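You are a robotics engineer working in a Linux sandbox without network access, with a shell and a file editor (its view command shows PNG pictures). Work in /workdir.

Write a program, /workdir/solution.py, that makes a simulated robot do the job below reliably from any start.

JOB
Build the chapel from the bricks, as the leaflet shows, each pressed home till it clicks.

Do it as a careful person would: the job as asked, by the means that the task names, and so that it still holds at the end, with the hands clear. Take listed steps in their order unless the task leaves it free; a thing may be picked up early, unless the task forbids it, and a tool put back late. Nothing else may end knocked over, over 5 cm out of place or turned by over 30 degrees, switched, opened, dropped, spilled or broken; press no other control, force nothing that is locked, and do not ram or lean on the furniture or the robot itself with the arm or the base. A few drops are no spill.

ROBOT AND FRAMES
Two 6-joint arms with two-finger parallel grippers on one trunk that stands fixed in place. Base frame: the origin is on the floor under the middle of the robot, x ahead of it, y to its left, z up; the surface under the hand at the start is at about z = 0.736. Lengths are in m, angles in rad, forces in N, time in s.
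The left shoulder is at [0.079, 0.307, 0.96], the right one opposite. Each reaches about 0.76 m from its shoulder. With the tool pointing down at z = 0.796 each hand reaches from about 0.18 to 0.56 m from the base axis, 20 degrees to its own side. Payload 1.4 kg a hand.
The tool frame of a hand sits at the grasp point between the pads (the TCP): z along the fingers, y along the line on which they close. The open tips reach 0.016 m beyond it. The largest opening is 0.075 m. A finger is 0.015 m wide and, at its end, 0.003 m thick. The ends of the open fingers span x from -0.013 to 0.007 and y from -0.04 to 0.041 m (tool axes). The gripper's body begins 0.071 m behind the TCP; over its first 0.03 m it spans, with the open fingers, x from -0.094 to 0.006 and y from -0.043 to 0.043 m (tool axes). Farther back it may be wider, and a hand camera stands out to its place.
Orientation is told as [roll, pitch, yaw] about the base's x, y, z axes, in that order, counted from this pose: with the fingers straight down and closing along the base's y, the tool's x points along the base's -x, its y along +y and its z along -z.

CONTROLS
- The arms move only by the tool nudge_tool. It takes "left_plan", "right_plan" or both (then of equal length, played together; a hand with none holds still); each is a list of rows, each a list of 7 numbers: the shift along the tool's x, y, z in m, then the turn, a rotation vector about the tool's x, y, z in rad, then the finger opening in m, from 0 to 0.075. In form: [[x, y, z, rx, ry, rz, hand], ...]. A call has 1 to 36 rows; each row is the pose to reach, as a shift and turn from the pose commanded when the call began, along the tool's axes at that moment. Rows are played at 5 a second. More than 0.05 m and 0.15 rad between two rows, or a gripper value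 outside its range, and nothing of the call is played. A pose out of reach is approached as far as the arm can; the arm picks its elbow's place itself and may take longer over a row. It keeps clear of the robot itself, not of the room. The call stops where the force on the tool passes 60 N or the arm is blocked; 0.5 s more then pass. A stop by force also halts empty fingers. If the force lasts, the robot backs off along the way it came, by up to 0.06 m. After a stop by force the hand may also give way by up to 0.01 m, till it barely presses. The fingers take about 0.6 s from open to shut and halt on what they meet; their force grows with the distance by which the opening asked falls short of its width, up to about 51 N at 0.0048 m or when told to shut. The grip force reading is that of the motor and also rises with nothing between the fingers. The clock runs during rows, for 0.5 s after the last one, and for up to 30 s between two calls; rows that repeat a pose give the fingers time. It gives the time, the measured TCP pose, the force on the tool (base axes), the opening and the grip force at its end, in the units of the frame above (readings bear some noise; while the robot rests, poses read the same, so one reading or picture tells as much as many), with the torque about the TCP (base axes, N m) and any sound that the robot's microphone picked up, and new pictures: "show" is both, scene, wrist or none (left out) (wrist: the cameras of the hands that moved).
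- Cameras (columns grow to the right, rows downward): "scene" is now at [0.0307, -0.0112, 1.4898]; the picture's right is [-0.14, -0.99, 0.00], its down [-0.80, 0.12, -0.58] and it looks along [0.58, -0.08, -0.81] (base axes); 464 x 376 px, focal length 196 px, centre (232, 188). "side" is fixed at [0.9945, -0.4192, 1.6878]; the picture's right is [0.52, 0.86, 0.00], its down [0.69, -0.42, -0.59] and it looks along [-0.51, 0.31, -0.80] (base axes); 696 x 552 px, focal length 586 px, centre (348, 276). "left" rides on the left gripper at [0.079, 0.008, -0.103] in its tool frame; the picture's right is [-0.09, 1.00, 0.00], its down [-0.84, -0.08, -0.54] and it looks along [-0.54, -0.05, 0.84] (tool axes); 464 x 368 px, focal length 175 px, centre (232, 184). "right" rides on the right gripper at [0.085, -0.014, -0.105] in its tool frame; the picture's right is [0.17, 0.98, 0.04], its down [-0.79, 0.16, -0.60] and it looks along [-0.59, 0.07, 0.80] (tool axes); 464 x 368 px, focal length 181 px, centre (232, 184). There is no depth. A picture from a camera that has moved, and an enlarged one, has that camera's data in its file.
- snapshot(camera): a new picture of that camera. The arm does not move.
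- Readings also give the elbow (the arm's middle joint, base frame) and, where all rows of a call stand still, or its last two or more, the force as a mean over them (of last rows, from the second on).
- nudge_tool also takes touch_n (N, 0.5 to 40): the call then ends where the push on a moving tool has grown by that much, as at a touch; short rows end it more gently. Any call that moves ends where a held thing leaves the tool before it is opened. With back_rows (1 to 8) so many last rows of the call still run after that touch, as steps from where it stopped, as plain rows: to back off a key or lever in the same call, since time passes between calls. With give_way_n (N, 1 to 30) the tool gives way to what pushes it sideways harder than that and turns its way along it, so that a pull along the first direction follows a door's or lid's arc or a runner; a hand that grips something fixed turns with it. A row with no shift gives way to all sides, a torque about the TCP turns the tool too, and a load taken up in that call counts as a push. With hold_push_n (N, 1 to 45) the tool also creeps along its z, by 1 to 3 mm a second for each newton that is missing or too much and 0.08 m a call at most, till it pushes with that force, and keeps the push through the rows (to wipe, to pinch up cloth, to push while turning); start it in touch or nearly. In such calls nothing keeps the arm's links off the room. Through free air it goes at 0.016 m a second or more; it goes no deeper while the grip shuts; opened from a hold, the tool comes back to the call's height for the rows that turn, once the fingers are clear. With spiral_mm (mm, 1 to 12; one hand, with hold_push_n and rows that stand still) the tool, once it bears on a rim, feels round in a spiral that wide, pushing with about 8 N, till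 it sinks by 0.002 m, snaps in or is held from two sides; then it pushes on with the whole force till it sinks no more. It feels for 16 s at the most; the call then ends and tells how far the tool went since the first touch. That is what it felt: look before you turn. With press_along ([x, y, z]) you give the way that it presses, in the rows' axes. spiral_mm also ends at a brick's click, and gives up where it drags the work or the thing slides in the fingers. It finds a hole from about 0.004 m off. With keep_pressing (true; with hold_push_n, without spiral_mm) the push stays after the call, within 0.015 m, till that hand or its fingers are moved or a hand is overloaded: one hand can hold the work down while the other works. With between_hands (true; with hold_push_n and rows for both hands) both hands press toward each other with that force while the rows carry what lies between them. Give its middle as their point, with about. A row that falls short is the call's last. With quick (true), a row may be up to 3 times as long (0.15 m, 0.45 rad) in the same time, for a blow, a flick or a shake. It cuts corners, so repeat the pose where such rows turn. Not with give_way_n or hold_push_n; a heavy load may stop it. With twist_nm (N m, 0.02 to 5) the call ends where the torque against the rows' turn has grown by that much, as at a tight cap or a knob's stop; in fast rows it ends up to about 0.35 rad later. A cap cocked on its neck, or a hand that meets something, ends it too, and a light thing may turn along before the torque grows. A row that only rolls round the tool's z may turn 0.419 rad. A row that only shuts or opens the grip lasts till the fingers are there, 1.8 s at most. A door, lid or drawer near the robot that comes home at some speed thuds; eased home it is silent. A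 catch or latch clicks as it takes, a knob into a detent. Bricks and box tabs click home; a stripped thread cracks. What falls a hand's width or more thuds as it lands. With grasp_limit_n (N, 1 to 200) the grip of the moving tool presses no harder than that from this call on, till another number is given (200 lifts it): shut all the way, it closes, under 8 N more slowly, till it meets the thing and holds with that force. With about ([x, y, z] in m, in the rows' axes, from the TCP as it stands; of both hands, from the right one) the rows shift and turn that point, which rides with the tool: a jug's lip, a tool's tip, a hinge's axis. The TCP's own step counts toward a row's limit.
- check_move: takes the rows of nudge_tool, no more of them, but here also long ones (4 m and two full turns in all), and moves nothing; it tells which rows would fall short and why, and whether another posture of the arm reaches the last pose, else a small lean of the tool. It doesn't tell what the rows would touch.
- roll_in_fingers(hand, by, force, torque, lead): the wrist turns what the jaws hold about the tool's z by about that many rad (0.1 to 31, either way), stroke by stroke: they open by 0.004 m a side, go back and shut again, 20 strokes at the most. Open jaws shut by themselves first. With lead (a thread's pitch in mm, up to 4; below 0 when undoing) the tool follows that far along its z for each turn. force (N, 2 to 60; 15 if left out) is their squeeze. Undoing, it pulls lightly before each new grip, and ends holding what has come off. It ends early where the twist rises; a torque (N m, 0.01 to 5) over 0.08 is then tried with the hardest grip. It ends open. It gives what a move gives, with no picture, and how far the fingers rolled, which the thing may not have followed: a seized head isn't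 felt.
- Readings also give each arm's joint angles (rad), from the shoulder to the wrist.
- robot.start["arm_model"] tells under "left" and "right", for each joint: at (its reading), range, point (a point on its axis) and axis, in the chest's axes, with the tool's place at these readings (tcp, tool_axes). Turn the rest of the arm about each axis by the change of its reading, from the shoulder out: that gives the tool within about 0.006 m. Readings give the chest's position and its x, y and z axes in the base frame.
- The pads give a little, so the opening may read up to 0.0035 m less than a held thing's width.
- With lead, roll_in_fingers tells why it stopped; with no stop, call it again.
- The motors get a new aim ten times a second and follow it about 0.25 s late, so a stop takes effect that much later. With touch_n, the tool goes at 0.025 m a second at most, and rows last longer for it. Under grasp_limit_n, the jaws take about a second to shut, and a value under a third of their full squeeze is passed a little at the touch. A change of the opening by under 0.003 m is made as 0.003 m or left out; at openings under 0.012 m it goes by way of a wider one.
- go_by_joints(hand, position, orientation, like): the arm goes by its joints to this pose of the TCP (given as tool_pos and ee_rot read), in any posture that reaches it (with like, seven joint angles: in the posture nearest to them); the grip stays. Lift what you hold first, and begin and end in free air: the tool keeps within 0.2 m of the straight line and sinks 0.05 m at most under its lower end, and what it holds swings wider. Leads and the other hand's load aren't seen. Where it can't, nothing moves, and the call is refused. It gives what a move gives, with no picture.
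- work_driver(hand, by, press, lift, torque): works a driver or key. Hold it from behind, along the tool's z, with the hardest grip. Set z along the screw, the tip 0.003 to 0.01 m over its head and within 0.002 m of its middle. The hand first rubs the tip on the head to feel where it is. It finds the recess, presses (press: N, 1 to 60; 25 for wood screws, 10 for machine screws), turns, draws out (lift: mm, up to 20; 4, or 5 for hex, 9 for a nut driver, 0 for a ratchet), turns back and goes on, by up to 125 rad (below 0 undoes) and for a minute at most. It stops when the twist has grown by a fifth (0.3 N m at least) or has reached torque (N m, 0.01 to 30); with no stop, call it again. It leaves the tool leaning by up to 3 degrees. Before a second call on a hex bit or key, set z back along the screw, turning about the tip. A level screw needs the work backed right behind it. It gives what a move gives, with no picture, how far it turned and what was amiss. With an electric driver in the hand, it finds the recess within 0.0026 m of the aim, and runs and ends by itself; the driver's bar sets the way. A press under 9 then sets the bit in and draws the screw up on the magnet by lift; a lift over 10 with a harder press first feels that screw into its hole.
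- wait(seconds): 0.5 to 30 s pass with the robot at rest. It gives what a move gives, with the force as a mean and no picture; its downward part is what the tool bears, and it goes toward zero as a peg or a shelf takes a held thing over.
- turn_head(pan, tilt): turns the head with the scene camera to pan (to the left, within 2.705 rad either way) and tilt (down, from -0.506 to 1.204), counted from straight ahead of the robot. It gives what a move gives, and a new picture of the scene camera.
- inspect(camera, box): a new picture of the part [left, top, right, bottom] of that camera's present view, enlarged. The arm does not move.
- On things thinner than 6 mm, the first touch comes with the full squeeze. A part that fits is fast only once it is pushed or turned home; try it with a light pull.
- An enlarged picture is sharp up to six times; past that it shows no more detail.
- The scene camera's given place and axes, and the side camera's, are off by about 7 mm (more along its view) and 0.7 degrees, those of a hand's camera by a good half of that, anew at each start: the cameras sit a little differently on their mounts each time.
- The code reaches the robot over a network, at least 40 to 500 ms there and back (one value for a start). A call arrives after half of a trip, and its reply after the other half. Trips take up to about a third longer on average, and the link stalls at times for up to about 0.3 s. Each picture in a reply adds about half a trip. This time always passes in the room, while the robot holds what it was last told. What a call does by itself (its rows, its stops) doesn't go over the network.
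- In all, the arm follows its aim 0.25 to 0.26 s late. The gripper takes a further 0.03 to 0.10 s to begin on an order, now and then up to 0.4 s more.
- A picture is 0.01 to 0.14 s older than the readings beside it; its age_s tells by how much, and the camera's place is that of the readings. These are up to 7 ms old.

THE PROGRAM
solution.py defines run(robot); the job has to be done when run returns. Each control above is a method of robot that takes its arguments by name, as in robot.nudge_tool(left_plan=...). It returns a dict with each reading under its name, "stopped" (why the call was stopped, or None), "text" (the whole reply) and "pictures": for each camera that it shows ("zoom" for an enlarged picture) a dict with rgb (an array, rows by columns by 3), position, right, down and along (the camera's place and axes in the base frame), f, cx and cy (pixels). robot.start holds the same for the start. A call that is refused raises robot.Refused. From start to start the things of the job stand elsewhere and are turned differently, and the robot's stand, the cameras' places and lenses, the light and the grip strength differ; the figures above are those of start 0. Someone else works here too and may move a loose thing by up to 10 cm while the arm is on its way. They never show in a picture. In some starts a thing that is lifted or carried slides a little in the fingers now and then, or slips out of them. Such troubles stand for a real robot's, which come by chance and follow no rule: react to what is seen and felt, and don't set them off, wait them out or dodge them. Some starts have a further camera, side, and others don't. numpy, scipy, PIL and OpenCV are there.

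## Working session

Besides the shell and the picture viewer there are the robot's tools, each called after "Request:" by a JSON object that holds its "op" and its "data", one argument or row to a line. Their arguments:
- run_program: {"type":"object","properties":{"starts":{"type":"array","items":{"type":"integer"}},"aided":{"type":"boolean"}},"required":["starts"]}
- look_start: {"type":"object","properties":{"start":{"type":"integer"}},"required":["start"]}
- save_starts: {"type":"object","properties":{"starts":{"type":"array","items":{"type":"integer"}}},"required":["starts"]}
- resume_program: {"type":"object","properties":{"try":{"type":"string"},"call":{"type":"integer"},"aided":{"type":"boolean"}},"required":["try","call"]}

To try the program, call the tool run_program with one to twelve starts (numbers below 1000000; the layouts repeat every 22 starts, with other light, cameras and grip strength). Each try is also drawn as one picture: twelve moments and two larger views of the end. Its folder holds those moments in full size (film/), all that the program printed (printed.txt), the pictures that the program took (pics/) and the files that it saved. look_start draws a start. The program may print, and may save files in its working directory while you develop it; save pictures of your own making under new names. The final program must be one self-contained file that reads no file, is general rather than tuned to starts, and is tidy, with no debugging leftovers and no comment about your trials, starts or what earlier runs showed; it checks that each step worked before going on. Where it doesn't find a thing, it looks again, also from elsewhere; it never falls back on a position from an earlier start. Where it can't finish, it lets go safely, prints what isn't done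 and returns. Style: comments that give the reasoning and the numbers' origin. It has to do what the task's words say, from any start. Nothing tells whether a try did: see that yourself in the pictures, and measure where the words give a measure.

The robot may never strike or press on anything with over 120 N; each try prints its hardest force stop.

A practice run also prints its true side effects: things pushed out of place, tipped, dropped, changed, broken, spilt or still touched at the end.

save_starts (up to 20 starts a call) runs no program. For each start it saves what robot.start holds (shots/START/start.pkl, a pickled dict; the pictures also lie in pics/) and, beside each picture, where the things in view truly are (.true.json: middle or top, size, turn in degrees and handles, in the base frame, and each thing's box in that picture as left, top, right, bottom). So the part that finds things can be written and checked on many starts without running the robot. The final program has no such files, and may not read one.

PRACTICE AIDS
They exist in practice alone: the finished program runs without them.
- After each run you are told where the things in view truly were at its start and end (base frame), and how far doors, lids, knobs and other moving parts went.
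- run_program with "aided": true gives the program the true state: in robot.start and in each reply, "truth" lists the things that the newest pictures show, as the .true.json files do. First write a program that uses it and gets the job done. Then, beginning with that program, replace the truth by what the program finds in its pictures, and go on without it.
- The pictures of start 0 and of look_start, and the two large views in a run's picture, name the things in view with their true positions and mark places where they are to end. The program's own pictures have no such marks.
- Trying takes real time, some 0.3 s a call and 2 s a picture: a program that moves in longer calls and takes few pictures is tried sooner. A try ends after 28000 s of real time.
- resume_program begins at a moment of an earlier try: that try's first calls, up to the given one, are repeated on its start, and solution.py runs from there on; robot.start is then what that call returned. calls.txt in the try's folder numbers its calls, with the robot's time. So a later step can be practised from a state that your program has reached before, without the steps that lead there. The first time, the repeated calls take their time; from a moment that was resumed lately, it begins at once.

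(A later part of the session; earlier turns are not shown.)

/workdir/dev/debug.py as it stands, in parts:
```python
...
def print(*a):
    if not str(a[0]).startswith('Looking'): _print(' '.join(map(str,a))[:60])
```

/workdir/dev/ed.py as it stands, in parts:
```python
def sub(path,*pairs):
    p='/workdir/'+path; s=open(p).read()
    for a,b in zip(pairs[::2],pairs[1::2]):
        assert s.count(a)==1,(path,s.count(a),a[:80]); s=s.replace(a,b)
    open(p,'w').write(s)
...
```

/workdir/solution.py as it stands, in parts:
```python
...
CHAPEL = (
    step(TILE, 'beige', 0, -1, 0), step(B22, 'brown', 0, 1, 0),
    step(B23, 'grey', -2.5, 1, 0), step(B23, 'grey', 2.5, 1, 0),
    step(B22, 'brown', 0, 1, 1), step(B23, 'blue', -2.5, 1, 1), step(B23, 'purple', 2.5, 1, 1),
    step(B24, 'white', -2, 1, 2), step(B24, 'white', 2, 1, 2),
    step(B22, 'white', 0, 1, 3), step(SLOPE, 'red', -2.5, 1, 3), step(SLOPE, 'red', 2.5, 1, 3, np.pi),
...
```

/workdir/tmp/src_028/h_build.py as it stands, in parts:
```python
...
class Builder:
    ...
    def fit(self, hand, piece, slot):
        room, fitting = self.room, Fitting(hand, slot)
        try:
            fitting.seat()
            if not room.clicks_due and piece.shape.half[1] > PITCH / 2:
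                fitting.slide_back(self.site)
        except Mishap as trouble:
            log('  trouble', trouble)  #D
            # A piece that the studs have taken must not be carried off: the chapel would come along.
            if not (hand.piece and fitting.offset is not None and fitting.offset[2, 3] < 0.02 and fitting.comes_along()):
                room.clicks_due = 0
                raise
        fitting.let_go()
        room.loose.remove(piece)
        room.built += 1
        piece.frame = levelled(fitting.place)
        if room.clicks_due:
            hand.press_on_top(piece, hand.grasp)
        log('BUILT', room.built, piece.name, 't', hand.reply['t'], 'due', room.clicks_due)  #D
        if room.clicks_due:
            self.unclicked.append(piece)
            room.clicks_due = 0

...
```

```bash
cd /workdir && sed -n 2010,2330p solution.py
```

```text
        point = apply(piece.frame @ grasp.hand, TIP)
        self.bear_down(point, np.multiply((0.1, 0.6, 1, 1), TOUCH))
        for force in PRESSES:
            self.press(point, force)
            if not self.room.clicks_due or self.aim is None:
                break
        self.ease_off(point)
        self.rise()

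    def bringing(self, frame):
        """The tool's pose that brings the held piece to frame."""
        return frame @ inverse(self.mount @ self.held)

    def release(self, opening):
        self.piece = None
        self.play([self.joints] * 3, opening)
        self.rise()
        self.check()

    def clutter(self, frame):
        """The length of sharp edges, but for those of known things, where the held piece is to come down."""
        shape, back = self.piece.shape, inverse(self.camera)
        view = self.look(frame[:3, 3], shape.radius + 0.02)
        scale = view.f / apply(back, frame[:3, 3])[2]
        spot = grown(silhouettes(view, [(shape, back @ frame)]), round(0.004 * scale))
        load = [(part, self.held @ slot) for part, slot in self.parts_of(self.piece)]
        hidden = silhouettes(view, self.scenery() + self.blinds() + load)
        fine, coarse = (np.hypot(*view.slopes(blur)).max(axis=2) for blur in (0.8, 2.5))
        steep = (fine > 0.25) & (fine > 0.7 * coarse)   # a shadow's soft edge reads higher the more it is blurred
        return (steep & spot & ~grown(hidden, round(0.006 * scale))).sum() / 3 / scale   # such an edge is 3 pixels wide

    def let_down(self):
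        """Sets the held piece on a free spot without looking."""
        frame = self.room.spot_for(self)
        if frame is not None:
            self.travel(self.bringing(shifted(frame, UP * LOOK_HEIGHT)))
            self.glide(self.bringing(frame))
            self.release(self.grasp.opening)

    def set_down(self, frame, just_surveyed=False):
        piece = self.piece
        self.travel(self.bringing(shifted(frame, UP * LOOK_HEIGHT)))
        with suppress(Mishap):   # a piece that sits oddly in the fingers has to be put down all the same
            self.see_held()
        if not just_surveyed and self.clutter(frame) > 0.03:
            raise Mishap(f'something lies where the {piece.name} was to be set down')
        # Aiming 4 mm low makes sure that the piece stands before it is let go; the soft arm then presses with some 2 N.
        self.glide(self.bringing(shifted(frame, -UP * 0.004)))
        self.check()
        piece.frame, piece.perched = levelled(self.camera @ self.held), False
        self.release(self.grasp.opening)
        self.sight(piece, 0.01)


# ---------------------------------------------------------------- fitting a piece on its studs

class Fitting:
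    """Sets the held piece on the studs of its place and presses it home.

    The studs only take a piece that is within half a millimetre, the arm lands it within about
    one, and a piece that is slid over the studs drags the light base plate along. So the piece
    is set down lightly, measured, lifted and set down anew, till it sinks onto the studs.
    """

    TRIES = 40
    LIFT = 0.01          # between tries; the piece then stays below the top of a neighbour
    # The pictures show a piece 4.6 mm above its place on top of the studs, 3.2 mm on their lead-in, 0.3 mm when home.
    ON_TOPS, ENTERED, HOME = 0.0046, 0.0039, 0.0019
    # The measure is least sure along the line of sight, so later tries are spread out that way.
    SEARCH = np.array([0, 0, 0, 0, 0, 0, 0.6, -0.6, 0, 1.2, -1.2]) / 1000
    SPREAD = (0.005, 0.005, 0.002, 0.03, 0.03, 0.05)

    def __init__(self, hand, slot):
        self.hand, self.room, self.slot, self.shape = hand, hand.room, slot, hand.piece.shape
        self.place = self.room.plate.frame @ slot
        self.parts = [(shape, inverse(slot) @ frame) for shape, frame in chapel_parts(self.room.built)]
        self.beside = [(shape, frame) for shape, frame in self.parts[1:] if abs(frame[2, 3]) < 0.001]
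        # The side on which the piece will touch a neighbour, in the place's axes.
        self.toward = np.zeros(3)
        for way in ((1, 0, 0), (-1, 0, 0), (0, 1, 0), (0, -1, 0)):
            nudged = footprint(self.shape, pose(np.multiply(way, 0.002)))
            if any(overlap(nudged, footprint(*part)) > 1e-5 for part in self.beside):
                self.toward += way
        self.offset = None   # the piece's pose, as seen from its place
        self.slant = None    # the line of sight to the piece, per unit of descent
        self.quality = 0     # of the last fit of the chapel
        self.rests = []      # the heights measured while the piece rested on top of the studs
        self.slid = False    # whether it has moved in the fingers since then

    def measure(self, wide=False, pressed=False):
        """Measures the piece and the chapel in one picture, so that the camera's errors cancel.

        Pressed, the links bend by more than the readings tell, but the piece stays where it was on the studs.
        """
        hand = self.hand
        view = hand.look((apply(hand.camera @ hand.held, self.shape.middle) + self.place[:3, 3]) / 2, 0.1 if wide else 0.047)
        guess = hand.held @ inverse(self.offset) if pressed else inverse(hand.camera) @ self.place
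        if not wide:
            self.slid = hand.has_slid(view, [(shape, guess @ frame, 0.001) for shape, frame in self.beside])
        blinds = hand.blinds() + [(self.shape, hand.held, 0.001)]
        if wide:
            seen, quality = locate_on_studs(view, self.parts, guess, 0.014, self.SPREAD, blinds,
                                            turns=(-0.1, -0.05, 0, 0.05, 0.1), lifts=(-0.005, 0, 0.005))
        else:
            seen, quality = locate(view, self.parts, guess, 0.005, self.SPREAD, blinds=blinds, keep=2,
                                   lifts=(0, 0.003) if pressed else (0,))
            # A close picture may match one stud off; a wide one shows the plate's outline as well.
            if quality < self.quality - 0.08 or norm((inverse(guess) @ seen)[:2, 3]) > 0.005:
                return self.measure(True, pressed)
        self.quality = quality
        if quality < 0.6:
            raise Mishap('the chapel is not where it was seen')
        self.place, self.offset = hand.camera @ seen, inverse(seen) @ hand.held
        self.slant = apply(hand.held, self.shape.middle) @ seen[:3, :3]
        self.slant /= -self.slant[2]
        self.room.plate.frame = levelled(self.place) @ inverse(self.slot)
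        return seen

    def hover(self):
        """Brings the piece over its place, 5 mm off from a neighbour."""
        hand, expected = self.hand, levelled(self.place)
        hand.travel(hand.bringing(expected @ pose(UP * HOVER_HEIGHT - 0.005 * self.toward)))
        hand.see_held()
        self.rests, self.slid = [], False
        seen = self.measure(wide=True)
        if norm(self.place[:3, 3] - expected[:3, 3]) > 0.02:
            raise Mishap('the base plate has been moved')
        expected[2, 3] = TABLE + self.slot[2, 3]
        hand.learn(seen, expected, (0.008, 0.008, 0.002, 0.008, 0.008, 0.05))
        self.place = hand.camera @ seen

    def rates(self):
        """How the piece shifts and turns, in its place's axes, per joint."""
        hand = self.hand
        axes = chain(hand.side, hand.joints + hand.error[:6])[1]
        rates = jacobian(axes, (hand.camera @ hand.held)[:3, 3] - hand.error[6:])
        return np.vstack([self.place[:3, :3].T @ rates[:3], self.place[:3, :3].T @ rates[3:]])

    def correction(self, miss, joints):
        """The turns of these joints that best undo a miss, and what is left of it, in what the studs allow."""
        allowed = np.array([0.00025, 0.00025, 0.00025, 0.02, 0.02, 0.0004 / self.shape.radius])
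        rates = self.rates() * joints / allowed[:, None]
        turns = np.linalg.lstsq(rates, -miss / allowed, rcond=None)[0]
        return turns, norm(rates @ turns + miss / allowed)

    def peck(self, landing, moving, height):
        """Lifts the piece and sets it down at the joint angles landing, coming toward the neighbour if there is one."""
        hand, toward = self.hand, self.place[:3, :3] @ self.toward
        outward = flat(0, 0, 0, landing[0] + hand.error[0])[:3, 0]
        back = height * self.place[:3, 2] - 0.003 * outward * (outward @ toward)
        aims, run = hand.descent(landing, back, np.where(self.toward @ self.rates()[:3] < 0, -1, 1), moving)
        # Aiming 3 mm too deep keeps the lifting joints running, and the path straight, till the piece touches.
        drop = run * hand.LIFTING
        aims += [landing + drop * deeper / height + hand.lag(np.sign(drop)) for deeper in (0, 0.003)]
        aims += [aims[-1] + hand.pushing(-TOUCH * UP, self.place[:3, 3], landing)] * 2
        self.room.clicks_due = max(self.room.clicks_due, 1)   # any click so far was another piece's
        hand.play(aims)
        hand.check()

    def at_height(self, height):
        """Where the line of sight to the piece passes this height above the place.

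        A picture tells directions to 0.05 mm here, but distances only to about 1 mm.
        """
        return self.offset[:3, 3] + self.slant * (self.offset[2, 3] - height)

    def position(self):
        """Where the piece is. The error in distance is the same in each picture, and shows when it rests on the studs."""
        return self.at_height(self.offset[2, 3] + self.ON_TOPS - np.median(self.rests or self.ON_TOPS))

    def position_if_entered(self):
        """The point of the line of sight that is most nearly over the place."""
        along = self.offset[:2, 3] @ self.slant[:2] / (self.slant[:2] @ self.slant[:2])
        return self.offset[:3, 3] - along * self.slant

    def may_have_entered(self):
        point = self.position_if_entered()
        return norm(point[:2]) < 0.0009 and -0.0015 < point[2] < self.ON_TOPS + 0.0005

    def has_entered(self):
        point = self.position()
        return self.may_have_entered() and point[2] < self.ENTERED and norm(point[:2]) < 0.0025

    def is_home(self):
        sunk = self.position_if_entered()[2]
        if not self.room.clicks_due and self.may_have_entered() and sunk < 0.0012:   # the click makes up for the distance
            return True
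        return self.has_entered() and (self.position()[2] + sunk) / 2 < self.HOME

    def press(self):
        """Presses harder and harder till the piece is seen to be home and has clicked. True if the studs have it."""
        hand = self.hand
        for force in PRESSES:
            hand.press(self.place[:3, 3], force)
            stopped = hand.aim is None
            self.measure(pressed=True)
            self.room.clicks_due = max(self.room.clicks_due, int(not self.is_home()))
            if not self.room.clicks_due or stopped or force > PRESSES[0] and not self.has_entered():
                break
            if norm((hand.held - hand.measured[0])[:3, 3]) > 0.002:   # the grip passes on no more than this
                break
        hand.ease_off(self.place[:3, 3])
        self.measure(pressed=True)
        # A piece on top of the studs can look home if it lies toward the camera and its distance is in doubt.
        # Without a click, a light pull decides then.
        if self.is_home() and (not self.room.clicks_due or self.rests and not self.slid):
            return True
        return (self.has_entered() or self.slid) and self.comes_along()

    def comes_along(self):
        """Lifts the hand a little and looks if the chapel stays behind. If not, it is put back."""
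        hand, place, height, rise = self.hand, self.place, min(self.offset[2, 3], self.ON_TOPS), 0.01
        hand.rise(0.013)
        self.place = shifted(place, UP * 0.005)
        try:
            self.measure(wide=True)
            rise = self.place[2, 3] - place[2, 3]
            if rise < self.offset[2, 3] - height and tilt_of(self.place) < 0.03:
                return False
        except Mishap:
            if self.room.clicks_due:   # neither seen nor heard: the chapel has been moved away
                raise
        hand.rise(0.002 - rise)   # pushed against the table by its topmost piece, the chapel might come apart
        self.place = shifted(self.place, UP * (place[2, 3] - self.place[2, 3]))
        return True

    def seat(self):
        """Ends with the piece in the fingers and on its studs, and home unless that takes more than the grip."""
        hand, trim, counts, miss = self.hand, np.zeros(6), np.zeros(6), None
        for attempt in range(self.TRIES):
            if not hand.reaches(hand.bringing(self.place @ pose(UP * self.LIFT))):
                raise Mishap('the chapel has shifted out of reach')
            if miss is None or self.slid:
                # Down past the neighbour, well clear of it, and off to the side, to see the piece on top of the studs.
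                self.hover()
                aside = (inverse(self.place) @ hand.tool)[:3, 1].round()
                aim = UP * self.ON_TOPS - 0.004 * self.toward + 0.003 * aside * (aside @ self.toward == 0)
                moving, miss = np.ones(6, bool), None
                self.peck(hand.joints_for(hand.bringing(self.place @ pose(aim))), moving, 0.027)
            else:
                aim = UP * self.ON_TOPS + self.SEARCH[attempt % len(self.SEARCH)] * self.slant * (1, 1, 0)
                for joints in ((1, 2, 3), (0, 1, 2, 3), (0, 1, 2, 3, 5), range(6)):   # the fewer move, the less it scatters
                    moving = np.isin(np.arange(6), joints)
                    turns, left = self.correction(miss - (*aim, 0, 0, 0), moving)
                    if left < 1:
                        break
                self.peck(hand.joints + turns + trim * moving, moving, self.LIFT)
            self.measure()
            resting = abs(self.position()[2] - self.ON_TOPS) < (0.001 if len(self.rests) > 2 else 0.0025)
            if resting and not self.may_have_entered() and self.at_height(self.ON_TOPS) @ self.toward < 0.0001:
                self.rests.append(self.offset[2, 3])
            if self.has_entered() or norm(self.position()[:2]) < 0.0007:
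                if self.press():
                    return
                resting = False
            first, miss = miss is None, np.concatenate([self.position(), turn_of(self.offset)])
            if norm(miss[:3] - aim) > 0.012:   # it has caught on something
                miss = None
            elif resting and not first:
                # What the landings miss by, on average, is a fault of the lags and is trimmed away.
                counts += moving
                fault = np.clip(miss - (*aim, 0, 0, 0), -np.repeat([0.003, 0.03], 3), np.repeat([0.003, 0.03], 3))
                fault *= (1, 1, 0, moving[4], moving[4], moving[5])
                trim += np.maximum(1 / (counts + 1.5), 0.2) * self.correction(fault, moving)[0]
        raise Mishap(f'the {hand.piece.name} does not go onto its studs')

    def slide_back(self, site):
        """Each try drags the base plate a little. The hand that still holds the new piece slides it back to site."""
        hand, plate = self.hand, self.room.plate
        tool = levelled(site @ inverse(plate.frame)) @ hand.tool
        tool[2, 3] = hand.tool[2, 3]
        strayed = norm(footprint(BASE, site) - footprint(BASE, plate.frame)).max()
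        if 0.012 < strayed < 0.06 and hand.reaches(tool) and not self.room.in_the_way(site, 0.004):
            hand.follow([hand.joints_for(tool)], pace=0.02)
            self.place = hand.camera @ hand.held
            self.measure(pressed=True)

    def let_go(self):
        """Opens the fingers and lifts the hand, making sure that the chapel stays behind."""
        hand, free = self.hand, self.hand.grasp.width + 0.0013
        hand.piece, opening = None, hand.grasp.width + (0.002 if self.shape is TILE else 0.014)
        for attempt in range(3):
            hand.play([hand.joints] * 4, opening)
            # Beside the tile the fingers may jam between the studs. Hanging from them, the base plate
            # slips down a little each time they shut and open.
            if attempt or hand.width < free:
                hand.rise(0.005)
                for _ in range(6):
                    hand.grip(0)
                    hand.grip(opening)
                    if hand.width > free:
                        break
            if not self.comes_along():
                break
        hand.rise(0.03)
        if not self.has_stayed():
            raise Mishap(f'the {self.shape.name} is not seen on the chapel')

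    def has_stayed(self):
        """Whether the chapel, seen from above after letting go, looks more like one with the new piece than without."""
        hand, built = self.hand, self.room.built
        view = hand.look(self.place[:3, 3], 0.07)
        seen, quality = locate(view, self.parts + [(self.shape, np.eye(4))], inverse(hand.camera) @ self.place, 0.007,
                               self.SPREAD, blinds=hand.blinds())
        without, with_it = (chapel_support(view, seen @ inverse(self.slot), count, hand.blinds())
                            for count in (built - 1, built))
        return quality > 0.6 and with_it > without


# ---------------------------------------------------------------- the job

PATIENCE = 100   # how many moves may go by without a new piece on the chapel; a setback counts as several
CLEAR_FIND = 0.83   # a wrong pose of a brick can match nearly this share of its edges


class Builder:
    def __init__(self, robot):
        self.robot, self.room = robot, Room()
        self.hands = self.room.arms = [Hand(robot, name, self.room) for name in SIDES]
        # A picture that shows nothing of what was expected can also leave a fit without any data.
        self.setbacks = Mishap, robot.Refused, ValueError, IndexError, cv2.error
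```

```bash
cd /workdir && sed -n 1,30p src/h_build.py; echo ...; sed -n 105,125p src/h_build.py; echo ...; sed -n 155,200p src/h_build.py; cat dev/ed.py dev/make.py
```

```text
# ---------------------------------------------------------------- the job

PATIENCE = 100   # how many moves may go by without a new piece on the chapel; a setback counts as several
CLEAR_FIND = 0.83   # a wrong pose of a brick can match nearly this share of its edges


class Builder:
    def __init__(self, robot):
        self.robot, self.room = robot, Room()
        self.hands = self.room.arms = [Hand(robot, name, self.room) for name in SIDES]
        # A picture that shows nothing of what was expected can also leave a fit without any data.
        self.setbacks = Mishap, robot.Refused, ValueError, IndexError, cv2.error
        self.head_error = None   # how far the head camera's picture of the room has to be raised
        self.oriented = False    # whether both arms have been fitted to that picture
        self.site = None         # where the chapel is to be built
        self.settled = False     # whether the base plate has got there
        self.firm = 0            # how many of the built pieces need no more pressing
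        self.misread = []        # places where a hand did not find what the head had seen
        self.searches = 0        # how often the hands have looked for pieces that the head misses
        self.searched = False    # whether they have done so in vain since the head's last look
        self.unseen = len(CHAPEL)   # the fewest pieces that have ever been missing

    def only(self, hand):
        """The hand, with the other one out of its way."""
        for other in self.hands:
            if other is not hand:
                other.park()
        return hand
...
        return max(finds, key=lambda find: find[0])[1] if finds else None

    def recover(self, sorts):
        room, piece = self.room, self.search(sorts)
        self.searched = piece is None
        if piece and off_plate(room.plate.frame, piece.frame[None, :3, 3]) < 0.03:
            for hand in self.hands:   # the same camera has to tell where both are
                if not hand.is_parked():
                    with suppress(Mishap):
                        hand.sight(room.plate, 0.01)
        if piece and room.is_in_place(piece):   # it has dropped onto its own studs, and only needs pressing
            room.built, room.clicks_due = room.built + 1, 1
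        elif piece:
            room.loose.insert(0, piece)

    def get_bearings(self):
        """Fits both arms to the head's picture of the table. That counts only if the base plate lay still meanwhile."""
        before = self.room.plate.frame
        for hand in self.hands:
            hand.forget()
            self.only(hand).get_bearings()
...
                return True
        return clearing and any(self.fetch(room.crowding(piece), site, False) for piece in pieces)

    def add_piece(self, piece):
        room = self.room
        ways = room.direct(piece.frame, CHAPEL[room.built], room.plate.frame, room.boxes([piece]))
        _, hand, grasp, slot = min(ways, key=lambda way: way[0])
        if self.only(hand).take(piece, grasp):
            self.fit(hand, piece, slot)

    def fit(self, hand, piece, slot):
        room, fitting = self.room, Fitting(hand, slot)
        room.clicks_due += 1
        try:
            fitting.seat()
            if not room.clicks_due and not piece.shape.narrow:
                fitting.slide_back(self.site)
        except Mishap:
            log('  trouble', __import__('sys').exc_info()[1])  #D
            # A piece that the studs have taken must not be carried off: the chapel would come along.
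            taken = False
            with suppress(Mishap):
                taken = hand.piece and fitting.offset is not None and fitting.offset[2, 3] < 0.02 and fitting.comes_along()
            if not taken:
                room.clicks_due = max(room.clicks_due - 1, 0)
                raise
        room.loose.remove(piece)
        room.built += 1
        fitting.let_go()

    def make_firm(self):
        """Presses on the newest piece once more if no later one will, and on all in reach while a click is due.

        A piece that has popped loose looks no different, and need not be the one that was being pressed.
        """
        room = self.room
        for age, (shape, colour, slot) in enumerate(reversed(CHAPEL[:room.built])):
            if room.clicks_due or age == 0 and (room.built == len(CHAPEL) or shape in (TILE, SLOPE)):
                piece = Piece(shape, colour, room.plate.frame @ slot, slot)
                for hand, grasp in room.ways_to_press(piece, newest=age == 0)[:1]:
                    log('firm', age, piece.name, hand.name)  #D
                    self.only(hand).press_on_top(piece, grasp)
        shape, colour, _ = CHAPEL[room.built - 1]  #D
        log('BUILT', room.built, colour, shape.name, 't', max(hand.reply['t'] for hand in self.hands), 'due', room.clicks_due)  #D
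        self.firm, room.clicks_due = room.built, 0

def sub(path,*pairs):
    p='/workdir/'+path; s=open(p).read()
    for a,b in zip(pairs[::2],pairs[1::2]):
        assert s.count(a)==1,(path,s.count(a),a[:80]); s=s.replace(a,b)
    open(p,'w').write(s)
def between(path,a,b,new):
    """replace from the start of a up to (not including) b"""
    p='/workdir/'+path; s=open(p).read(); assert s.count(a)==1,(path,s.count(a),a); i=s.index(a); j=s.index(b,i+1) if b else len(s)
    open(p,'w').write(s[:i]+new+s[j:])
import glob,sys
src=''.join(open(f).read() for f in sorted(glob.glob('/workdir/src/*.py')))
if sys.argv[1:]==['final']:
    src=''.join(l for l in src.splitlines(True) if not l.rstrip().endswith('#D'))
else:
    src+='\n\n'+open('/workdir/dev/debug.py').read()+''.join(open(f).read() for f in sys.argv[1:])
compile(src,'solution.py','exec'); open('/workdir/solution.py','w').write(src); print(len(src.splitlines()),'lines')
```

```bash
cd /workdir && python3 - <<'E'
import sys; sys.path.insert(0,'dev')
from ed import sub
sub('src/h_build.py',"""        self.firm, room.clicks_due = room.built, 0
""","""        if room.clicks_due:
            print(f'Not confirmed: a click is still missing after piece {room.built} of {len(CHAPEL)}.')
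        self.firm, room.clicks_due = room.built, 0
""")
E
python3 dev/make.py final && diff tmp/solution_final_v1.py solution.py; cp solution.py tmp/solution_final_v2.py; md5sum solution.py
```

```text
2620 lines
2507a2508,2509
>         if room.clicks_due:
>             print(f'Not confirmed: a click is still missing after piece {room.built} of {len(CHAPEL)}.')
ba1c7adbbe283026880a572011a5e62c  solution.py
```

Request:
{"op": "run_program", "data": {
  "starts": [96,97,98,99,100,101]
}}

```text
start 96: the program ran to its end; ended at 1822 s after 929 calls; force stops 0; side effects: none; picture: runs/046_start96/film.png
truly, at the start (base frame, m): green base plate middle [0.536, -0.143, 0.746], turned 99.0 degrees; beige two-by-two building tile middle [0.438, -0.557, 0.744], turned 35.0 degrees; brown two-by-two brick middle [0.526, -0.32, 0.753], turned -56.0 degrees; grey two-by-three brick middle [0.488, 0.279, 0.753], turned -113.0 degrees; grey two-by-three brick middle [0.781, 0.226, 0.753], turned -56.0 degrees; blue two-by-three brick middle [0.396, -0.48, 0.753], turned -67.0 degrees; brown two-by-two brick middle [0.272, -0.27, 0.753], turned 165.0 degrees; purple two-by-three brick middle [0.709, -0.443, 0.753], turned 27.0 degrees; white two-by-four brick middle [0.659, -0.19, 0.753], turned -166.0 degrees; white two-by-four brick middle [0.319, -0.049, 0.753], turned -171.0 degrees; red two-by-three sloped brick middle [0.623, -0.026, 0.753], turned -86.0 degrees; white two-by-two brick middle [0.471, 0.17, 0.753], turned -59.0 degrees; red two-by-three sloped brick middle [0.536, 0.32, 0.753], turned 155.0 degrees; light blue two-by-two brick middle [0.331, 0.011, 0.753], turned -168.0 degrees; red two-by-two building plate middle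 [0.646, -0.091, 0.746], turned -110.0 degrees; yellow one-by-two brick middle [0.591, -0.543, 0.753], turned 90.0 degrees
truly, at the end (base frame, m): green base plate middle [0.343, 0.073, 0.746], turned 91.0 degrees; beige two-by-two building tile middle [0.327, 0.072, 0.751], turned -179.0 degrees; brown two-by-two brick middle [0.359, 0.073, 0.778], turned 1.0 degrees; grey two-by-three brick middle [0.358, 0.113, 0.759], turned 91.0 degrees; grey two-by-three brick middle [0.36, 0.033, 0.759], turned 91.0 degrees; blue two-by-three brick middle [0.358, 0.113, 0.778], turned 91.0 degrees; brown two-by-two brick middle [0.359, 0.073, 0.759], turned -179.0 degrees; purple two-by-three brick middle [0.36, 0.033, 0.778], turned 91.0 degrees; white two-by-four brick middle [0.36, 0.041, 0.798], turned -89.0 degrees; white two-by-four brick middle [0.359, 0.105, 0.798], turned 91.0 degrees; red two-by-three sloped brick middle [0.358, 0.113, 0.817], turned 91.0 degrees; white two-by-two brick middle [0.359, 0.073, 0.817], turned -89.0 degrees; red two-by-three sloped brick middle [0.36, 0.033, 0.817], turned -89.0 degrees; light blue two-by-two brick middle [0.359, 0.073, 0.836], turned -179.0 degrees; red two-by-two building plate middle [0.359, 0.073, 0.849], turned 1.0 degrees; yellow one-by-two brick middle [0.352, 0.073, 0.919], turned 91.0 degrees
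Looking again: the purple 2x3 brick slipped out of the right hand
Looking again: the red 2x3 sloped brick is not where it was seen
The chapel is built.

start 97: the program ran to its end; ended at 1372 s after 854 calls; force stops 0; side effects: none; picture: runs/046_start97/film.png
truly, at the start (base frame, m): green base plate middle [0.348, -0.049, 0.738], turned -143.0 degrees; beige two-by-two building tile middle [0.487, -0.59, 0.736], turned 22.0 degrees; brown two-by-two brick middle [0.379, -0.338, 0.744], turned -71.0 degrees; grey two-by-three brick middle [0.205, -0.486, 0.744], turned 105.0 degrees; grey two-by-three brick middle [0.515, -0.32, 0.744], turned -63.0 degrees; blue two-by-three brick middle [0.601, -0.212, 0.744], turned 157.0 degrees; brown two-by-two brick middle [0.264, -0.384, 0.744], turned 81.0 degrees; purple two-by-three brick middle [0.463, 0.018, 0.744], turned 2.0 degrees; white two-by-four brick middle [0.34, -0.447, 0.744], turned 64.0 degrees; white two-by-four brick middle [0.437, -0.123, 0.744], turned 91.0 degrees; red two-by-three sloped brick middle [0.668, 0.009, 0.744], turned -71.0 degrees; white two-by-two brick middle [0.509, 0.308, 0.744], turned -172.0 degrees; red two-by-three sloped brick middle [0.517, -0.166, 0.744], turned -137.0 degrees; light blue two-by-two brick middle [0.57, 0.055, 0.744], turned -92.0 degrees; red two-by-two building plate middle [0.545, -0.512, 0.738], turned 109.0 degrees; yellow one-by-two brick middle [0.362, 0.248, 0.744], turned -18.0 degrees
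truly, at the end (base frame, m): green base plate middle [0.348, -0.036, 0.738], turned -89.0 degrees; beige two-by-two building tile middle [0.332, -0.036, 0.742], turned -180.0 degrees; brown two-by-two brick middle [0.364, -0.036, 0.751], turned 1.0 degrees; grey two-by-three brick middle [0.364, -0.076, 0.751], turned 91.0 degrees; grey two-by-three brick middle [0.363, 0.004, 0.751], turned 90.0 degrees; blue two-by-three brick middle [0.363, 0.004, 0.77], turned -90.0 degrees; brown two-by-two brick middle [0.363, -0.036, 0.77], turned -89.0 degrees; purple two-by-three brick middle [0.364, -0.076, 0.77], turned 91.0 degrees; white two-by-four brick middle [0.364, -0.068, 0.789], turned -89.0 degrees; white two-by-four brick middle [0.363, -0.004, 0.789], turned 90.0 degrees; red two-by-three sloped brick middle [0.364, -0.076, 0.808], turned -89.0 degrees; white two-by-two brick middle [0.363, -0.036, 0.808], turned 91.0 degrees; red two-by-three sloped brick middle [0.363, 0.004, 0.808], turned 90.0 degrees; light blue two-by-two brick middle [0.363, -0.036, 0.827], turned -180.0 degrees; red two-by-two building plate middle [0.363, -0.036, 0.84], turned 90.0 degrees; yellow one-by-two brick middle [0.356, -0.036, 0.872], turned -90.0 degrees
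The chapel is built.

start 98: the program ran to its end; ended at 1980 s after 1033 calls; force stops 0; side effects: none; picture: runs/046_start98/film.png
truly, at the start (base frame, m): green base plate middle [0.457, -0.04, 0.746], turned 95.0 degrees; beige two-by-two building tile middle [0.576, -0.09, 0.744], turned -27.0 degrees; brown two-by-two brick middle [0.487, -0.418, 0.753], turned 171.0 degrees; grey two-by-three brick middle [0.559, -0.152, 0.753], turned -11.0 degrees; grey two-by-three brick middle [0.491, 0.201, 0.753], turned -124.0 degrees; blue two-by-three brick middle [0.594, 0.267, 0.753], turned -92.0 degrees; brown two-by-two brick middle [0.36, 0.111, 0.753], turned -10.0 degrees; purple two-by-three brick middle [0.37, -0.174, 0.753], turned -152.0 degrees; white two-by-four brick middle [0.462, 0.283, 0.753], turned -41.0 degrees; white two-by-four brick middle [0.338, 0.012, 0.753], turned 113.0 degrees; red two-by-three sloped brick middle [0.696, -0.13, 0.753], turned 19.0 degrees; white two-by-two brick middle [0.258, 0.186, 0.753], turned -169.0 degrees; red two-by-three sloped brick middle [0.486, -0.342, 0.753], turned 161.0 degrees; light blue two-by-two brick middle [0.4, 0.193, 0.753], turned -169.0 degrees; red two-by-two building plate middle [0.666, -0.223, 0.746], turned 40.0 degrees; yellow one-by-two brick middle [0.307, 0.345, 0.753], turned 13.0 degrees
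truly, at the end (base frame, m): green base plate middle [0.336, -0.001, 0.746], turned 76.0 degrees; beige two-by-two building tile middle [0.32, 0.003, 0.751], turned -14.0 degrees; brown two-by-two brick middle [0.351, -0.005, 0.778], turned -104.0 degrees; grey two-by-three brick middle [0.361, 0.034, 0.759], turned 76.0 degrees; grey two-by-three brick middle [0.342, -0.044, 0.759], turned 76.0 degrees; blue two-by-three brick middle [0.361, 0.034, 0.778], turned -104.0 degrees; brown two-by-two brick middle [0.351, -0.005, 0.759], turned -14.0 degrees; purple two-by-three brick middle [0.342, -0.044, 0.778], turned -104.0 degrees; white two-by-four brick middle [0.344, -0.036, 0.798], turned -104.0 degrees; white two-by-four brick middle [0.359, 0.026, 0.798], turned 76.0 degrees; red two-by-three sloped brick middle [0.342, -0.044, 0.817], turned -104.0 degrees; white two-by-two brick middle [0.351, -0.005, 0.817], turned 166.0 degrees; red two-by-three sloped brick middle [0.361, 0.034, 0.817], turned 76.0 degrees; light blue two-by-two brick middle [0.351, -0.005, 0.836], turned 166.0 degrees; red two-by-two building plate middle [0.351, -0.005, 0.849], turned 76.0 degrees; yellow one-by-two brick middle [0.344, -0.003, 0.881], turned -104.0 degrees
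Looking again: something lies where the beige 2x2 tile was to be set down
Not confirmed: a click is still missing after piece 10 of 18.
The chapel is built.

start 99: the program ran to its end; ended at 1809 s after 1019 calls; force stops 0; side effects: none; picture: runs/046_start99/film.png
truly, at the start (base frame, m): green base plate middle [0.624, -0.023, 0.755], turned 116.0 degrees; beige two-by-two building tile middle [0.415, -0.253, 0.753], turned 74.0 degrees; brown two-by-two brick middle [0.439, -0.376, 0.761], turned -164.0 degrees; grey two-by-three brick middle [0.562, -0.529, 0.761], turned -79.0 degrees; grey two-by-three brick middle [0.308, 0.152, 0.761], turned 107.0 degrees; blue two-by-three brick middle [0.598, -0.263, 0.761], turned 83.0 degrees; brown two-by-two brick middle [0.775, 0.197, 0.761], turned 44.0 degrees; purple two-by-three brick middle [0.791, 0.293, 0.761], turned -162.0 degrees; white two-by-four brick middle [0.448, -0.134, 0.761], turned -137.0 degrees; white two-by-four brick middle [0.402, -0.003, 0.761], turned -158.0 degrees; red two-by-three sloped brick middle [0.688, -0.44, 0.761], turned -95.0 degrees; white two-by-two brick middle [0.582, -0.358, 0.761], turned 173.0 degrees; red two-by-three sloped brick middle [0.382, 0.172, 0.761], turned -170.0 degrees; light blue two-by-two brick middle [0.475, -0.23, 0.761], turned 8.0 degrees; red two-by-two building plate middle [0.68, -0.191, 0.755], turned -24.0 degrees; yellow one-by-two brick middle [0.487, 0.317, 0.761], turned 24.0 degrees
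truly, at the end (base frame, m): green base plate middle [0.339, -0.047, 0.755], turned 95.0 degrees; beige two-by-two building tile middle [0.323, -0.049, 0.759], turned -175.0 degrees; brown two-by-two brick middle [0.355, -0.046, 0.768], turned -85.0 degrees; grey two-by-three brick middle [0.358, -0.086, 0.768], turned 95.0 degrees; grey two-by-three brick middle [0.351, -0.006, 0.768], turned 95.0 degrees; blue two-by-three brick middle [0.351, -0.006, 0.787], turned -85.0 degrees; brown two-by-two brick middle [0.355, -0.046, 0.787], turned 5.0 degrees; purple two-by-three brick middle [0.358, -0.086, 0.787], turned 95.0 degrees; white two-by-four brick middle [0.357, -0.078, 0.806], turned -85.0 degrees; white two-by-four brick middle [0.352, -0.014, 0.806], turned 95.0 degrees; red two-by-three sloped brick middle [0.358, -0.086, 0.826], turned -85.0 degrees; white two-by-two brick middle [0.355, -0.046, 0.825], turned -85.0 degrees; red two-by-three sloped brick middle [0.351, -0.006, 0.825], turned 95.0 degrees; light blue two-by-two brick middle [0.355, -0.046, 0.845], turned 5.0 degrees; red two-by-two building plate middle [0.355, -0.046, 0.857], turned 5.0 degrees; yellow one-by-two brick middle [0.347, -0.047, 0.928], turned -86.0 degrees
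Looking again: the green base plate slipped out of the left hand
Not confirmed: a click is still missing after piece 12 of 18.
The chapel is built.

start 100: the program ran to its end; ended at 1667 s after 1100 calls; force stops 0; side effects: none; picture: runs/046_start100/film.png
truly, at the start (base frame, m): green base plate middle [0.505, 0.018, 0.738], turned 141.0 degrees; beige two-by-two building tile middle [0.664, 0.031, 0.735], turned 41.0 degrees; brown two-by-two brick middle [0.52, -0.179, 0.744], turned -80.0 degrees; grey two-by-three brick middle [0.329, 0.38, 0.744], turned 163.0 degrees; grey two-by-three brick middle [0.404, 0.224, 0.744], turned -61.0 degrees; blue two-by-three brick middle [0.348, -0.34, 0.744], turned 61.0 degrees; brown two-by-two brick middle [0.383, 0.066, 0.744], turned -23.0 degrees; purple two-by-three brick middle [0.54, 0.197, 0.744], turned -82.0 degrees; white two-by-four brick middle [0.537, -0.401, 0.744], turned 168.0 degrees; white two-by-four brick middle [0.323, -0.079, 0.744], turned 43.0 degrees; red two-by-three sloped brick middle [0.598, 0.296, 0.744], turned 121.0 degrees; white two-by-two brick middle [0.591, 0.222, 0.744], turned 80.0 degrees; red two-by-three sloped brick middle [0.7, 0.319, 0.744], turned -124.0 degrees; light blue two-by-two brick middle [0.386, -0.032, 0.744], turned 171.0 degrees; red two-by-two building plate middle [0.64, -0.275, 0.738], turned -137.0 degrees; yellow one-by-two brick middle [0.629, -0.369, 0.744], turned 164.0 degrees
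truly, at the end (base frame, m): green base plate middle [0.326, 0.072, 0.738], turned 61.0 degrees; beige two-by-two building tile middle [0.312, 0.079, 0.742], turned -29.0 degrees; brown two-by-two brick middle [0.34, 0.064, 0.77], turned -119.0 degrees; grey two-by-three brick middle [0.32, 0.029, 0.75], turned 61.0 degrees; grey two-by-three brick middle [0.359, 0.099, 0.75], turned -119.0 degrees; blue two-by-three brick middle [0.359, 0.099, 0.77], turned 61.0 degrees; brown two-by-two brick middle [0.34, 0.064, 0.75], turned 151.0 degrees; purple two-by-three brick middle [0.32, 0.029, 0.77], turned 61.0 degrees; white two-by-four brick middle [0.324, 0.036, 0.789], turned -119.0 degrees; white two-by-four brick middle [0.355, 0.092, 0.789], turned 61.0 degrees; red two-by-three sloped brick middle [0.359, 0.099, 0.808], turned 61.0 degrees; white two-by-two brick middle [0.34, 0.064, 0.808], turned 61.0 degrees; red two-by-three sloped brick middle [0.32, 0.029, 0.808], turned -119.0 degrees; light blue two-by-two brick middle [0.34, 0.064, 0.827], turned 151.0 degrees; red two-by-two building plate middle [0.34, 0.064, 0.84], turned -119.0 degrees; yellow one-by-two brick middle [0.333, 0.068, 0.91], turned -119.0 degrees
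The chapel is built.

start 101: the program ran to its end; ended at 2072 s after 1061 calls; force stops 0; side effects: none; picture: runs/046_start101/film.png
truly, at the start (base frame, m): green base plate middle [0.607, 0.058, 0.746], turned -177.0 degrees; beige two-by-two building tile middle [0.358, -0.036, 0.744], turned 91.0 degrees; brown two-by-two brick middle [0.46, -0.12, 0.753], turned -179.0 degrees; grey two-by-three brick middle [0.712, -0.294, 0.753], turned -57.0 degrees; grey two-by-three brick middle [0.398, -0.214, 0.753], turned -117.0 degrees; blue two-by-three brick middle [0.314, 0.367, 0.753], turned 65.0 degrees; brown two-by-two brick middle [0.327, 0.094, 0.753], turned 133.0 degrees; purple two-by-three brick middle [0.63, -0.17, 0.753], turned -134.0 degrees; white two-by-four brick middle [0.497, -0.238, 0.753], turned 41.0 degrees; white two-by-four brick middle [0.651, 0.282, 0.753], turned 163.0 degrees; red two-by-three sloped brick middle [0.546, 0.18, 0.753], turned -11.0 degrees; white two-by-two brick middle [0.668, 0.151, 0.753], turned 153.0 degrees; red two-by-three sloped brick middle [0.464, -0.029, 0.753], turned -147.0 degrees; light blue two-by-two brick middle [0.573, -0.406, 0.753], turned 78.0 degrees; red two-by-two building plate middle [0.235, -0.218, 0.746], turned 42.0 degrees; yellow one-by-two brick middle [0.471, 0.064, 0.753], turned 81.0 degrees
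truly, at the end (base frame, m): green base plate middle [0.413, 0.021, 0.746], turned -85.0 degrees; beige two-by-two building tile middle [0.397, 0.019, 0.751], turned 95.0 degrees; brown two-by-two brick middle [0.429, 0.022, 0.778], turned -175.0 degrees; grey two-by-three brick middle [0.432, -0.018, 0.759], turned -85.0 degrees; grey two-by-three brick middle [0.425, 0.062, 0.759], turned -85.0 degrees; blue two-by-three brick middle [0.425, 0.062, 0.778], turned -85.0 degrees; brown two-by-two brick middle [0.429, 0.022, 0.759], turned -175.0 degrees; purple two-by-three brick middle [0.432, -0.018, 0.778], turned -85.0 degrees; white two-by-four brick middle [0.426, 0.054, 0.798], turned 95.0 degrees; white two-by-four brick middle [0.431, -0.01, 0.798], turned 95.0 degrees; red two-by-three sloped brick middle [0.432, -0.018, 0.817], turned -85.0 degrees; white two-by-two brick middle [0.429, 0.022, 0.817], turned -175.0 degrees; red two-by-three sloped brick middle [0.425, 0.062, 0.817], turned 95.0 degrees; light blue two-by-two brick middle [0.429, 0.022, 0.836], turned 95.0 degrees; red two-by-two building plate middle [0.429, 0.022, 0.849], turned 5.0 degrees; yellow one-by-two brick middle [0.421, 0.021, 0.862], turned -85.0 degrees
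Looking again: the beige 2x2 tile is not where it was seen
The chapel is built.
```

```bash
cd /workdir && md5sum solution.py && python3 dev/last.py 046; sed -n 60,330p src/d_arm.py
```

```text
ba1c7adbbe283026880a572011a5e62c  solution.py
FINGER_BODY = np.array([(0, 0, 16), (6, 0, 16), (6, 3, 16), (0, 3, 16), (-16.6, 0, 1.6), (-54, 0, -60),
                        (6, 0, -60), (6, 27, -60), (-54, 27, -60)]) / 1000
FINGERS = {side: Solid(FINGER_BODY * (1, side, 1)) for side in (-1, 1)}
TIP = np.array([0.003, 0, 0.016])   # midway between the fingers' very ends


def finger_edges(opening):
    """Edge samples of both fingers' outlines; the fingers are darker than anything behind them."""
    rows = []
    for side in (-1, 1):
        corners = (FINGER_OUTLINE + (0, opening / 2, 0)) * (1, side, 1)
        for a, b in zip(corners, corners[1:]):
            count = max(3, int(norm(b - a) / 0.001))
            rows += [(*(a + (b - a) * (k + 0.5) / count), *(b - a) / norm(b - a), -side, 1) for k in range(count)]
    return np.array(rows)


class Arm:
    """One arm: where its tool truly is, what its camera sees, and moves that allow for the joints' friction."""

    # Friction keeps each joint this far (rad) behind its aim, by the way it runs; refined from the readings.
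    USUAL_LAGS = {-1: np.array([8, 32, 19, 18, 17, 15]) / 1000, 1: np.array([8, 26, 18, 18, 17, 15]) / 1000}
    # A joint has to run at least this far for its lag to be the same every time.
    RUN_UP = np.array([0.012, 0.025, 0.025, 0.025, 0.025, 0.025])
    LIFTING = np.array([0, 1, 1, 1, 0, 0], bool)   # the joints that move the tool straight up and down
    STIFFNESS = np.array([80.0, 80.0, 80.0, 10.0, 10.0, 10.0])   # N m per rad

    def __init__(self, robot, name, room):
        self.robot, self.name, self.side, self.room = robot, name, SIDES[name], room
        self.forget()
        self.lags = {way: lags.copy() for way, lags in self.USUAL_LAGS.items()}
        self.aim = None            # the joint angles last commanded; None after a call that ended early
        self.opening = WIDEST
        self.note(robot.start)
        self.lens = robot.start['pictures'][name]
        self.mount = self.told_mount = inverse(chain(self.side, self.joints)[0]) @ View(self.lens).frame
        self.knows_fingers = False

    def forget(self):
        self.error = np.zeros(9)   # the six joints' zero errors and the shoulder's shift
        self.sightings = []

    def listen(self, reply):
        """A brick clicks as it goes home and pops as it comes loose."""
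        heard = reply.get('heard') or ''
        if heard: log('    heard', repr(heard))  #D
        self.room.clicks_due = max(self.room.clicks_due + heard.count('pop') - heard.count('click'), 0)
        return reply

    def note(self, reply):
        self.reply = self.listen(reply)
        turn = Rotation.from_euler('xyz', reply[self.name + '_ee_rot']).as_matrix() @ FINGERS_DOWN
        self.joints = solve(self.side, pose(reply[self.name + '_tool_pos'], turn))[0]
        self.width = reply[self.name + '_width']
        if reply.get('stopped'):   # that resets the aims of both arms
            for arm in self.room.arms:
                arm.aim = None
        return reply

    def tool_at(self, joints):
        return shifted(chain(self.side, joints + self.error[:6])[0], self.error[6:])

    @property
    def tool(self):
        return self.tool_at(self.joints)

    @property
    def camera(self):
        return self.tool @ self.mount

    def joints_for(self, tool):
        return solve(self.side, shifted(tool, -self.error[6:]))[0] - self.error[:6]

    def radius(self, points):
        """How far points are from the upright axis that the arm turns about."""
        return norm(points[..., :2] - SHOULDER[:2] * (1, self.side) - self.error[6:8])

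    def outward(self, points):
        away = (points - SHOULDER * (1, self.side, 1) - self.error[6:]) * (1, 1, 0)
        return away / norm(away)[..., None]

    def reaches(self, tool, spare=0.004):
        """Whether the pose is in reach, with room in every joint for the lag and the run-up."""
        joints, slack = solve(self.side, shifted(tool, -self.error[6:]))
        joints = joints - self.error[:6]
        return slack > spare and (joints > JOINT_LOW + 0.08).all() and (joints < JOINT_HIGH - 0.08).all()

    def joints_near(self, tool, inward=0.0):
        """Joint angles for a pose, drawn toward the arm's axis by inward or as far as it takes to reach it."""
        for _ in range(20):
            joints, slack = solve(self.side, shifted(tool, -self.error[6:] - inward * self.outward(tool[:3, 3])))
            if slack > 0.002:
                break
            inward += 0.0025 - slack
        return np.clip(joints - self.error[:6], JOINT_LOW + 0.05, JOINT_HIGH - 0.05)

    # ------------------------------------------------------------ seeing

    def look(self, point, reach):
        """An enlarged picture that shows at least reach on every side of a point in the room."""
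        lens, point = self.lens, apply(inverse(self.camera), point)
        size = np.array(lens['rgb'].shape[1::-1], float)
        depth = max(point[2], 0.03)
        half = size / 2 * np.clip(reach / depth * lens['f'] / (size[1] / 2), 1 / 5.5, 1)
        middle = np.clip(lens['f'] * point[:2] / depth + (lens['cx'], lens['cy']), half, size - half)
        box = np.concatenate([middle - half, middle + half]).tolist()
        for _ in range(3):   # after a fast move the arm creeps on for a while, and a picture is older than its pose
            view = View(self.listen(self.robot.inspect(camera=self.name, box=box))['pictures']['zoom'])
            crept = norm(view.frame[:3, 3] - (chain(self.side, self.joints)[0] @ self.told_mount)[:3, 3])
            if crept > .0008: log('    crept', crept * 1000)  #D
            self.joints = solve(self.side, view.frame @ inverse(self.told_mount))[0]
            if crept < 0.002:
                break
        return view

    def blinds(self, opening=None):
        """The fingers as things that hide others, in the camera's frame."""
        half = (self.width if opening is None else opening) / 2
        return [(FINGERS[side], inverse(self.mount) @ pose((0, side * half, 0)), 0.001) for side in (-1, 1)]

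    def find_own_fingers(self):
        """Fits the open fingers' outline, which tells how the camera truly sits on its bracket."""
        view, rows = self.look(self.tool[:3, 3], 0.046), finger_edges(self.width)
        told, tries = inverse(self.told_mount), []
        for lift in (-0.006, 0, 0.006):
            frame = shifted(told, lift * told[:3, 3] / norm(told[:3, 3]))
            scores = view.slide(rows, frame, 30, 2)
            shift = np.array(np.unravel_index(scores.argmax(), scores.shape))[::-1] - 30
            frame = shifted(frame, np.append(shift * 2 * frame[2, 3] / view.f, 0))
            frame = view.refine(rows, frame, [0.004] * 3 + [0.007] * 3, prior=told)
            tries.append((view.quality(rows, frame), frame))
        quality, frame = max(tries, key=lambda attempt: attempt[0])
        if quality > 0.75:
            self.mount = inverse(frame)
        return quality > 0.75

    def learn(self, seen, known, doubt):
        """Refits the arm's errors to one more sighting: a pose in the camera's frame that is known in the room.

        doubt holds the uncertainty of the known pose: three shifts and three turns, in the room's axes.
        """
        self.sightings.append((self.joints, self.mount @ seen, known, np.array(doubt)))
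        usual = np.array([0.02, 0.025, 0.025, 0.04, 0.04, 0.05, 0.02, 0.02, 0.015])
        for _ in range(3):
            matrix, vector = np.diag(usual ** -2), -self.error / usual ** 2
            for joints, relative, truth, spread in self.sightings[-60:]:
                tool, axes = chain(self.side, joints + self.error[:6])
                placed = tool @ relative
                miss = np.concatenate([truth[:3, 3] - placed[:3, 3] - self.error[6:], turn_of(truth @ inverse(placed))])
                rates = np.hstack([jacobian(axes, placed[:3, 3]), np.eye(6, 3)])
                weight = spread ** -2 / (1 + (miss / spread / 4) ** 2)
                matrix, vector = matrix + rates.T @ (rates * weight[:, None]), vector + rates.T @ (weight * miss)
            self.error = self.error + np.linalg.solve(matrix, vector)

    # ------------------------------------------------------------ moving

    def jump(self, joints):
        """Commands an absolute pose, after which the aim is known again."""
        tool = chain(self.side, joints)[0]
        angles = Rotation.from_matrix(tool[:3, :3] @ FINGERS_DOWN).as_euler('xyz')
        self.note(self.robot.go_by_joints(hand=self.name, position=tool[:3, 3].tolist(), orientation=angles.tolist()))
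        self.aim = None if self.reply['stopped'] else np.array(joints, float)

    def present_aim(self):
        if self.aim is None:
            with suppress(self.robot.Refused):
                self.jump(self.joints)
        self.aim = self.joints if self.aim is None else self.aim
        return self.aim

    def play(self, path, opening=None):
        """Commands a path of joint angles, one row each or more where a step is too long for a row."""
        if opening is not None:
            self.opening = float(np.clip(opening, 0, WIDEST))
        steps = [(self.present_aim(), chain(self.side, self.aim)[0])]
        for joints in np.clip(path, JOINT_LOW, JOINT_HIGH):
            start, count = steps[-1][0], 1
            while True:
                between = [start + (joints - start) * (k + 1) / count for k in range(count)]
                frames = [steps[-1][1]] + [chain(self.side, angles)[0] for angles in between]
                moves = [inverse(a) @ b for a, b in zip(frames, frames[1:])]
                excess = max(max(norm(move[:3, 3]) / 0.047, norm(turn_of(move)) / 0.13) for move in moves)
                if excess <= 1:
                    break
                count = max(count + 1, int(count * excess))
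            steps += zip(between, frames[1:])
        while len(steps) > 1:
            rows, back = [], inverse(steps[0][1])
            for _, frame in steps[1:37]:
                turn = turn_of(back @ frame)
                if norm(turn) > 1.6:   # beyond this, rotation vectors differ by more than the turns between them
                    break
                rows.append([*(back @ frame)[:3, 3].tolist(), *turn.tolist(), self.opening])
            steps = steps[len(rows):]
            self.note(self.robot.nudge_tool(**{self.name + '_plan': rows}))
            self.aim = steps[0][0]
            if self.reply['stopped'] or 'out of reach' in self.reply['text']:
                self.aim = None
                break
        return self.reply

    def lag(self, way):
        return way * np.where(way > 0, self.lags[1], self.lags[-1])

    def descent(self, landing, back, ways=1, moving=True):
        """Aims that lift the tool and bring it down to the joint angles landing from the offset back.

        Each joint ends by running steadily one way, so it trails its aim by the same angle each time, which
        is added to the aims. That repeats to within a millimetre, where small corrections in place would
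        stick and jump. The sideways joints take their run-up first, in the directions ways; those that
        are not in moving keep their aims in the middle of their play, so friction holds them.
        Also returns each joint's run.
        """
        drop = (landing - self.joints_near(shifted(self.tool_at(landing), back))) * self.LIFTING
        across = ways * self.RUN_UP * (moving & ~self.LIFTING)
        drop_lag, across_lag = self.lag(np.sign(drop)), self.lag(np.sign(across))
        raised = landing - drop + self.lag(-np.sign(drop))
        aims = [np.where(self.LIFTING, raised, self.joints)] * 2
        if across.any():
            aims += [raised - across + self.lag(-np.sign(across))] * 2
            aims += [raised - across * share + across_lag for share in (0.6, 0.3)]
        aims += [landing - drop * share + drop_lag - across * rest + across_lag
                 for share, rest in ((1, 0.1), (0.75, 0), (0.5, 0), (0.25, 0))]
        return aims, drop + across

    def ease_onto(self, tool):
        """Comes down to a pose in free air, and learns the lags from where the joints stop."""
        landing = self.joints_near(tool)
        aims, run = self.descent(landing, UP * 0.016)
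        way = np.sign(run)
        self.play(aims + [landing - run * self.LIFTING * share + self.lag(way) for share in (0.1, 0, 0)])
        if self.aim is not None:
            trailing = (self.aim - self.joints) * way
            trace(kind='lag', arm=self.name, joints=self.joints, trailing=trailing, run=run, lag=self.lag(way) * way, tool=self.tool)  #D
            for sign, lags in self.lags.items():
                # A joint that is far off its usual lag has been held up by something else than friction.
                telling = (run * sign > 0.01) & (np.abs(trailing / self.USUAL_LAGS[sign] - 1) < 0.6)
                lags += 0.3 * (trailing - lags) * telling

    def sink(self, by):
        """Goes on down after ease_onto. No joint turns round, so the lags stay as they are."""
        drop = (self.joints_near(shifted(self.tool, -UP * by)) - self.joints) * self.LIFTING
        self.play([self.aim + drop * share for share in (0.3, 0.6, 0.85, 1, 1)])

    def follow(self, path, opening=None, pace=1.0):
        """Runs straight, in joint angles, to each point of path, with every running joint's aim leading by its lag.

        The row that takes up the slack before each leg also keeps the trailing arm from cutting the corner.
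        pace is the most that a joint turns in a row.
        """
        aims, start = [], self.joints
        for end in path:
            lead = self.lag(np.sign(end - start) * (np.abs(end - start) > 0.003))
            if lead.any():
                aims += list(np.linspace(start, end, 2 + int(np.abs(end - start).max() / pace)) + lead)
                start = end
        return self.play(aims + aims[-1:] * 2 or [start], opening)

    def glide(self, tool, opening=None):
        """Goes gently and straight to a pose nearby."""
        return self.follow([self.joints_near(tool)], opening, 0.05)

    def pushing(self, force, point, joints):
        """How far the joints' aims have to lead for the hand to push with force at a point in the room."""
        axes = chain(self.side, joints + self.error[:6])[1]
        return jacobian(axes, point - self.error[6:])[:3].T @ force / self.STIFFNESS

    def grip(self, opening):
        self.play([self.present_aim()] * 3, opening)

    def wait(self, seconds=0.5):
```

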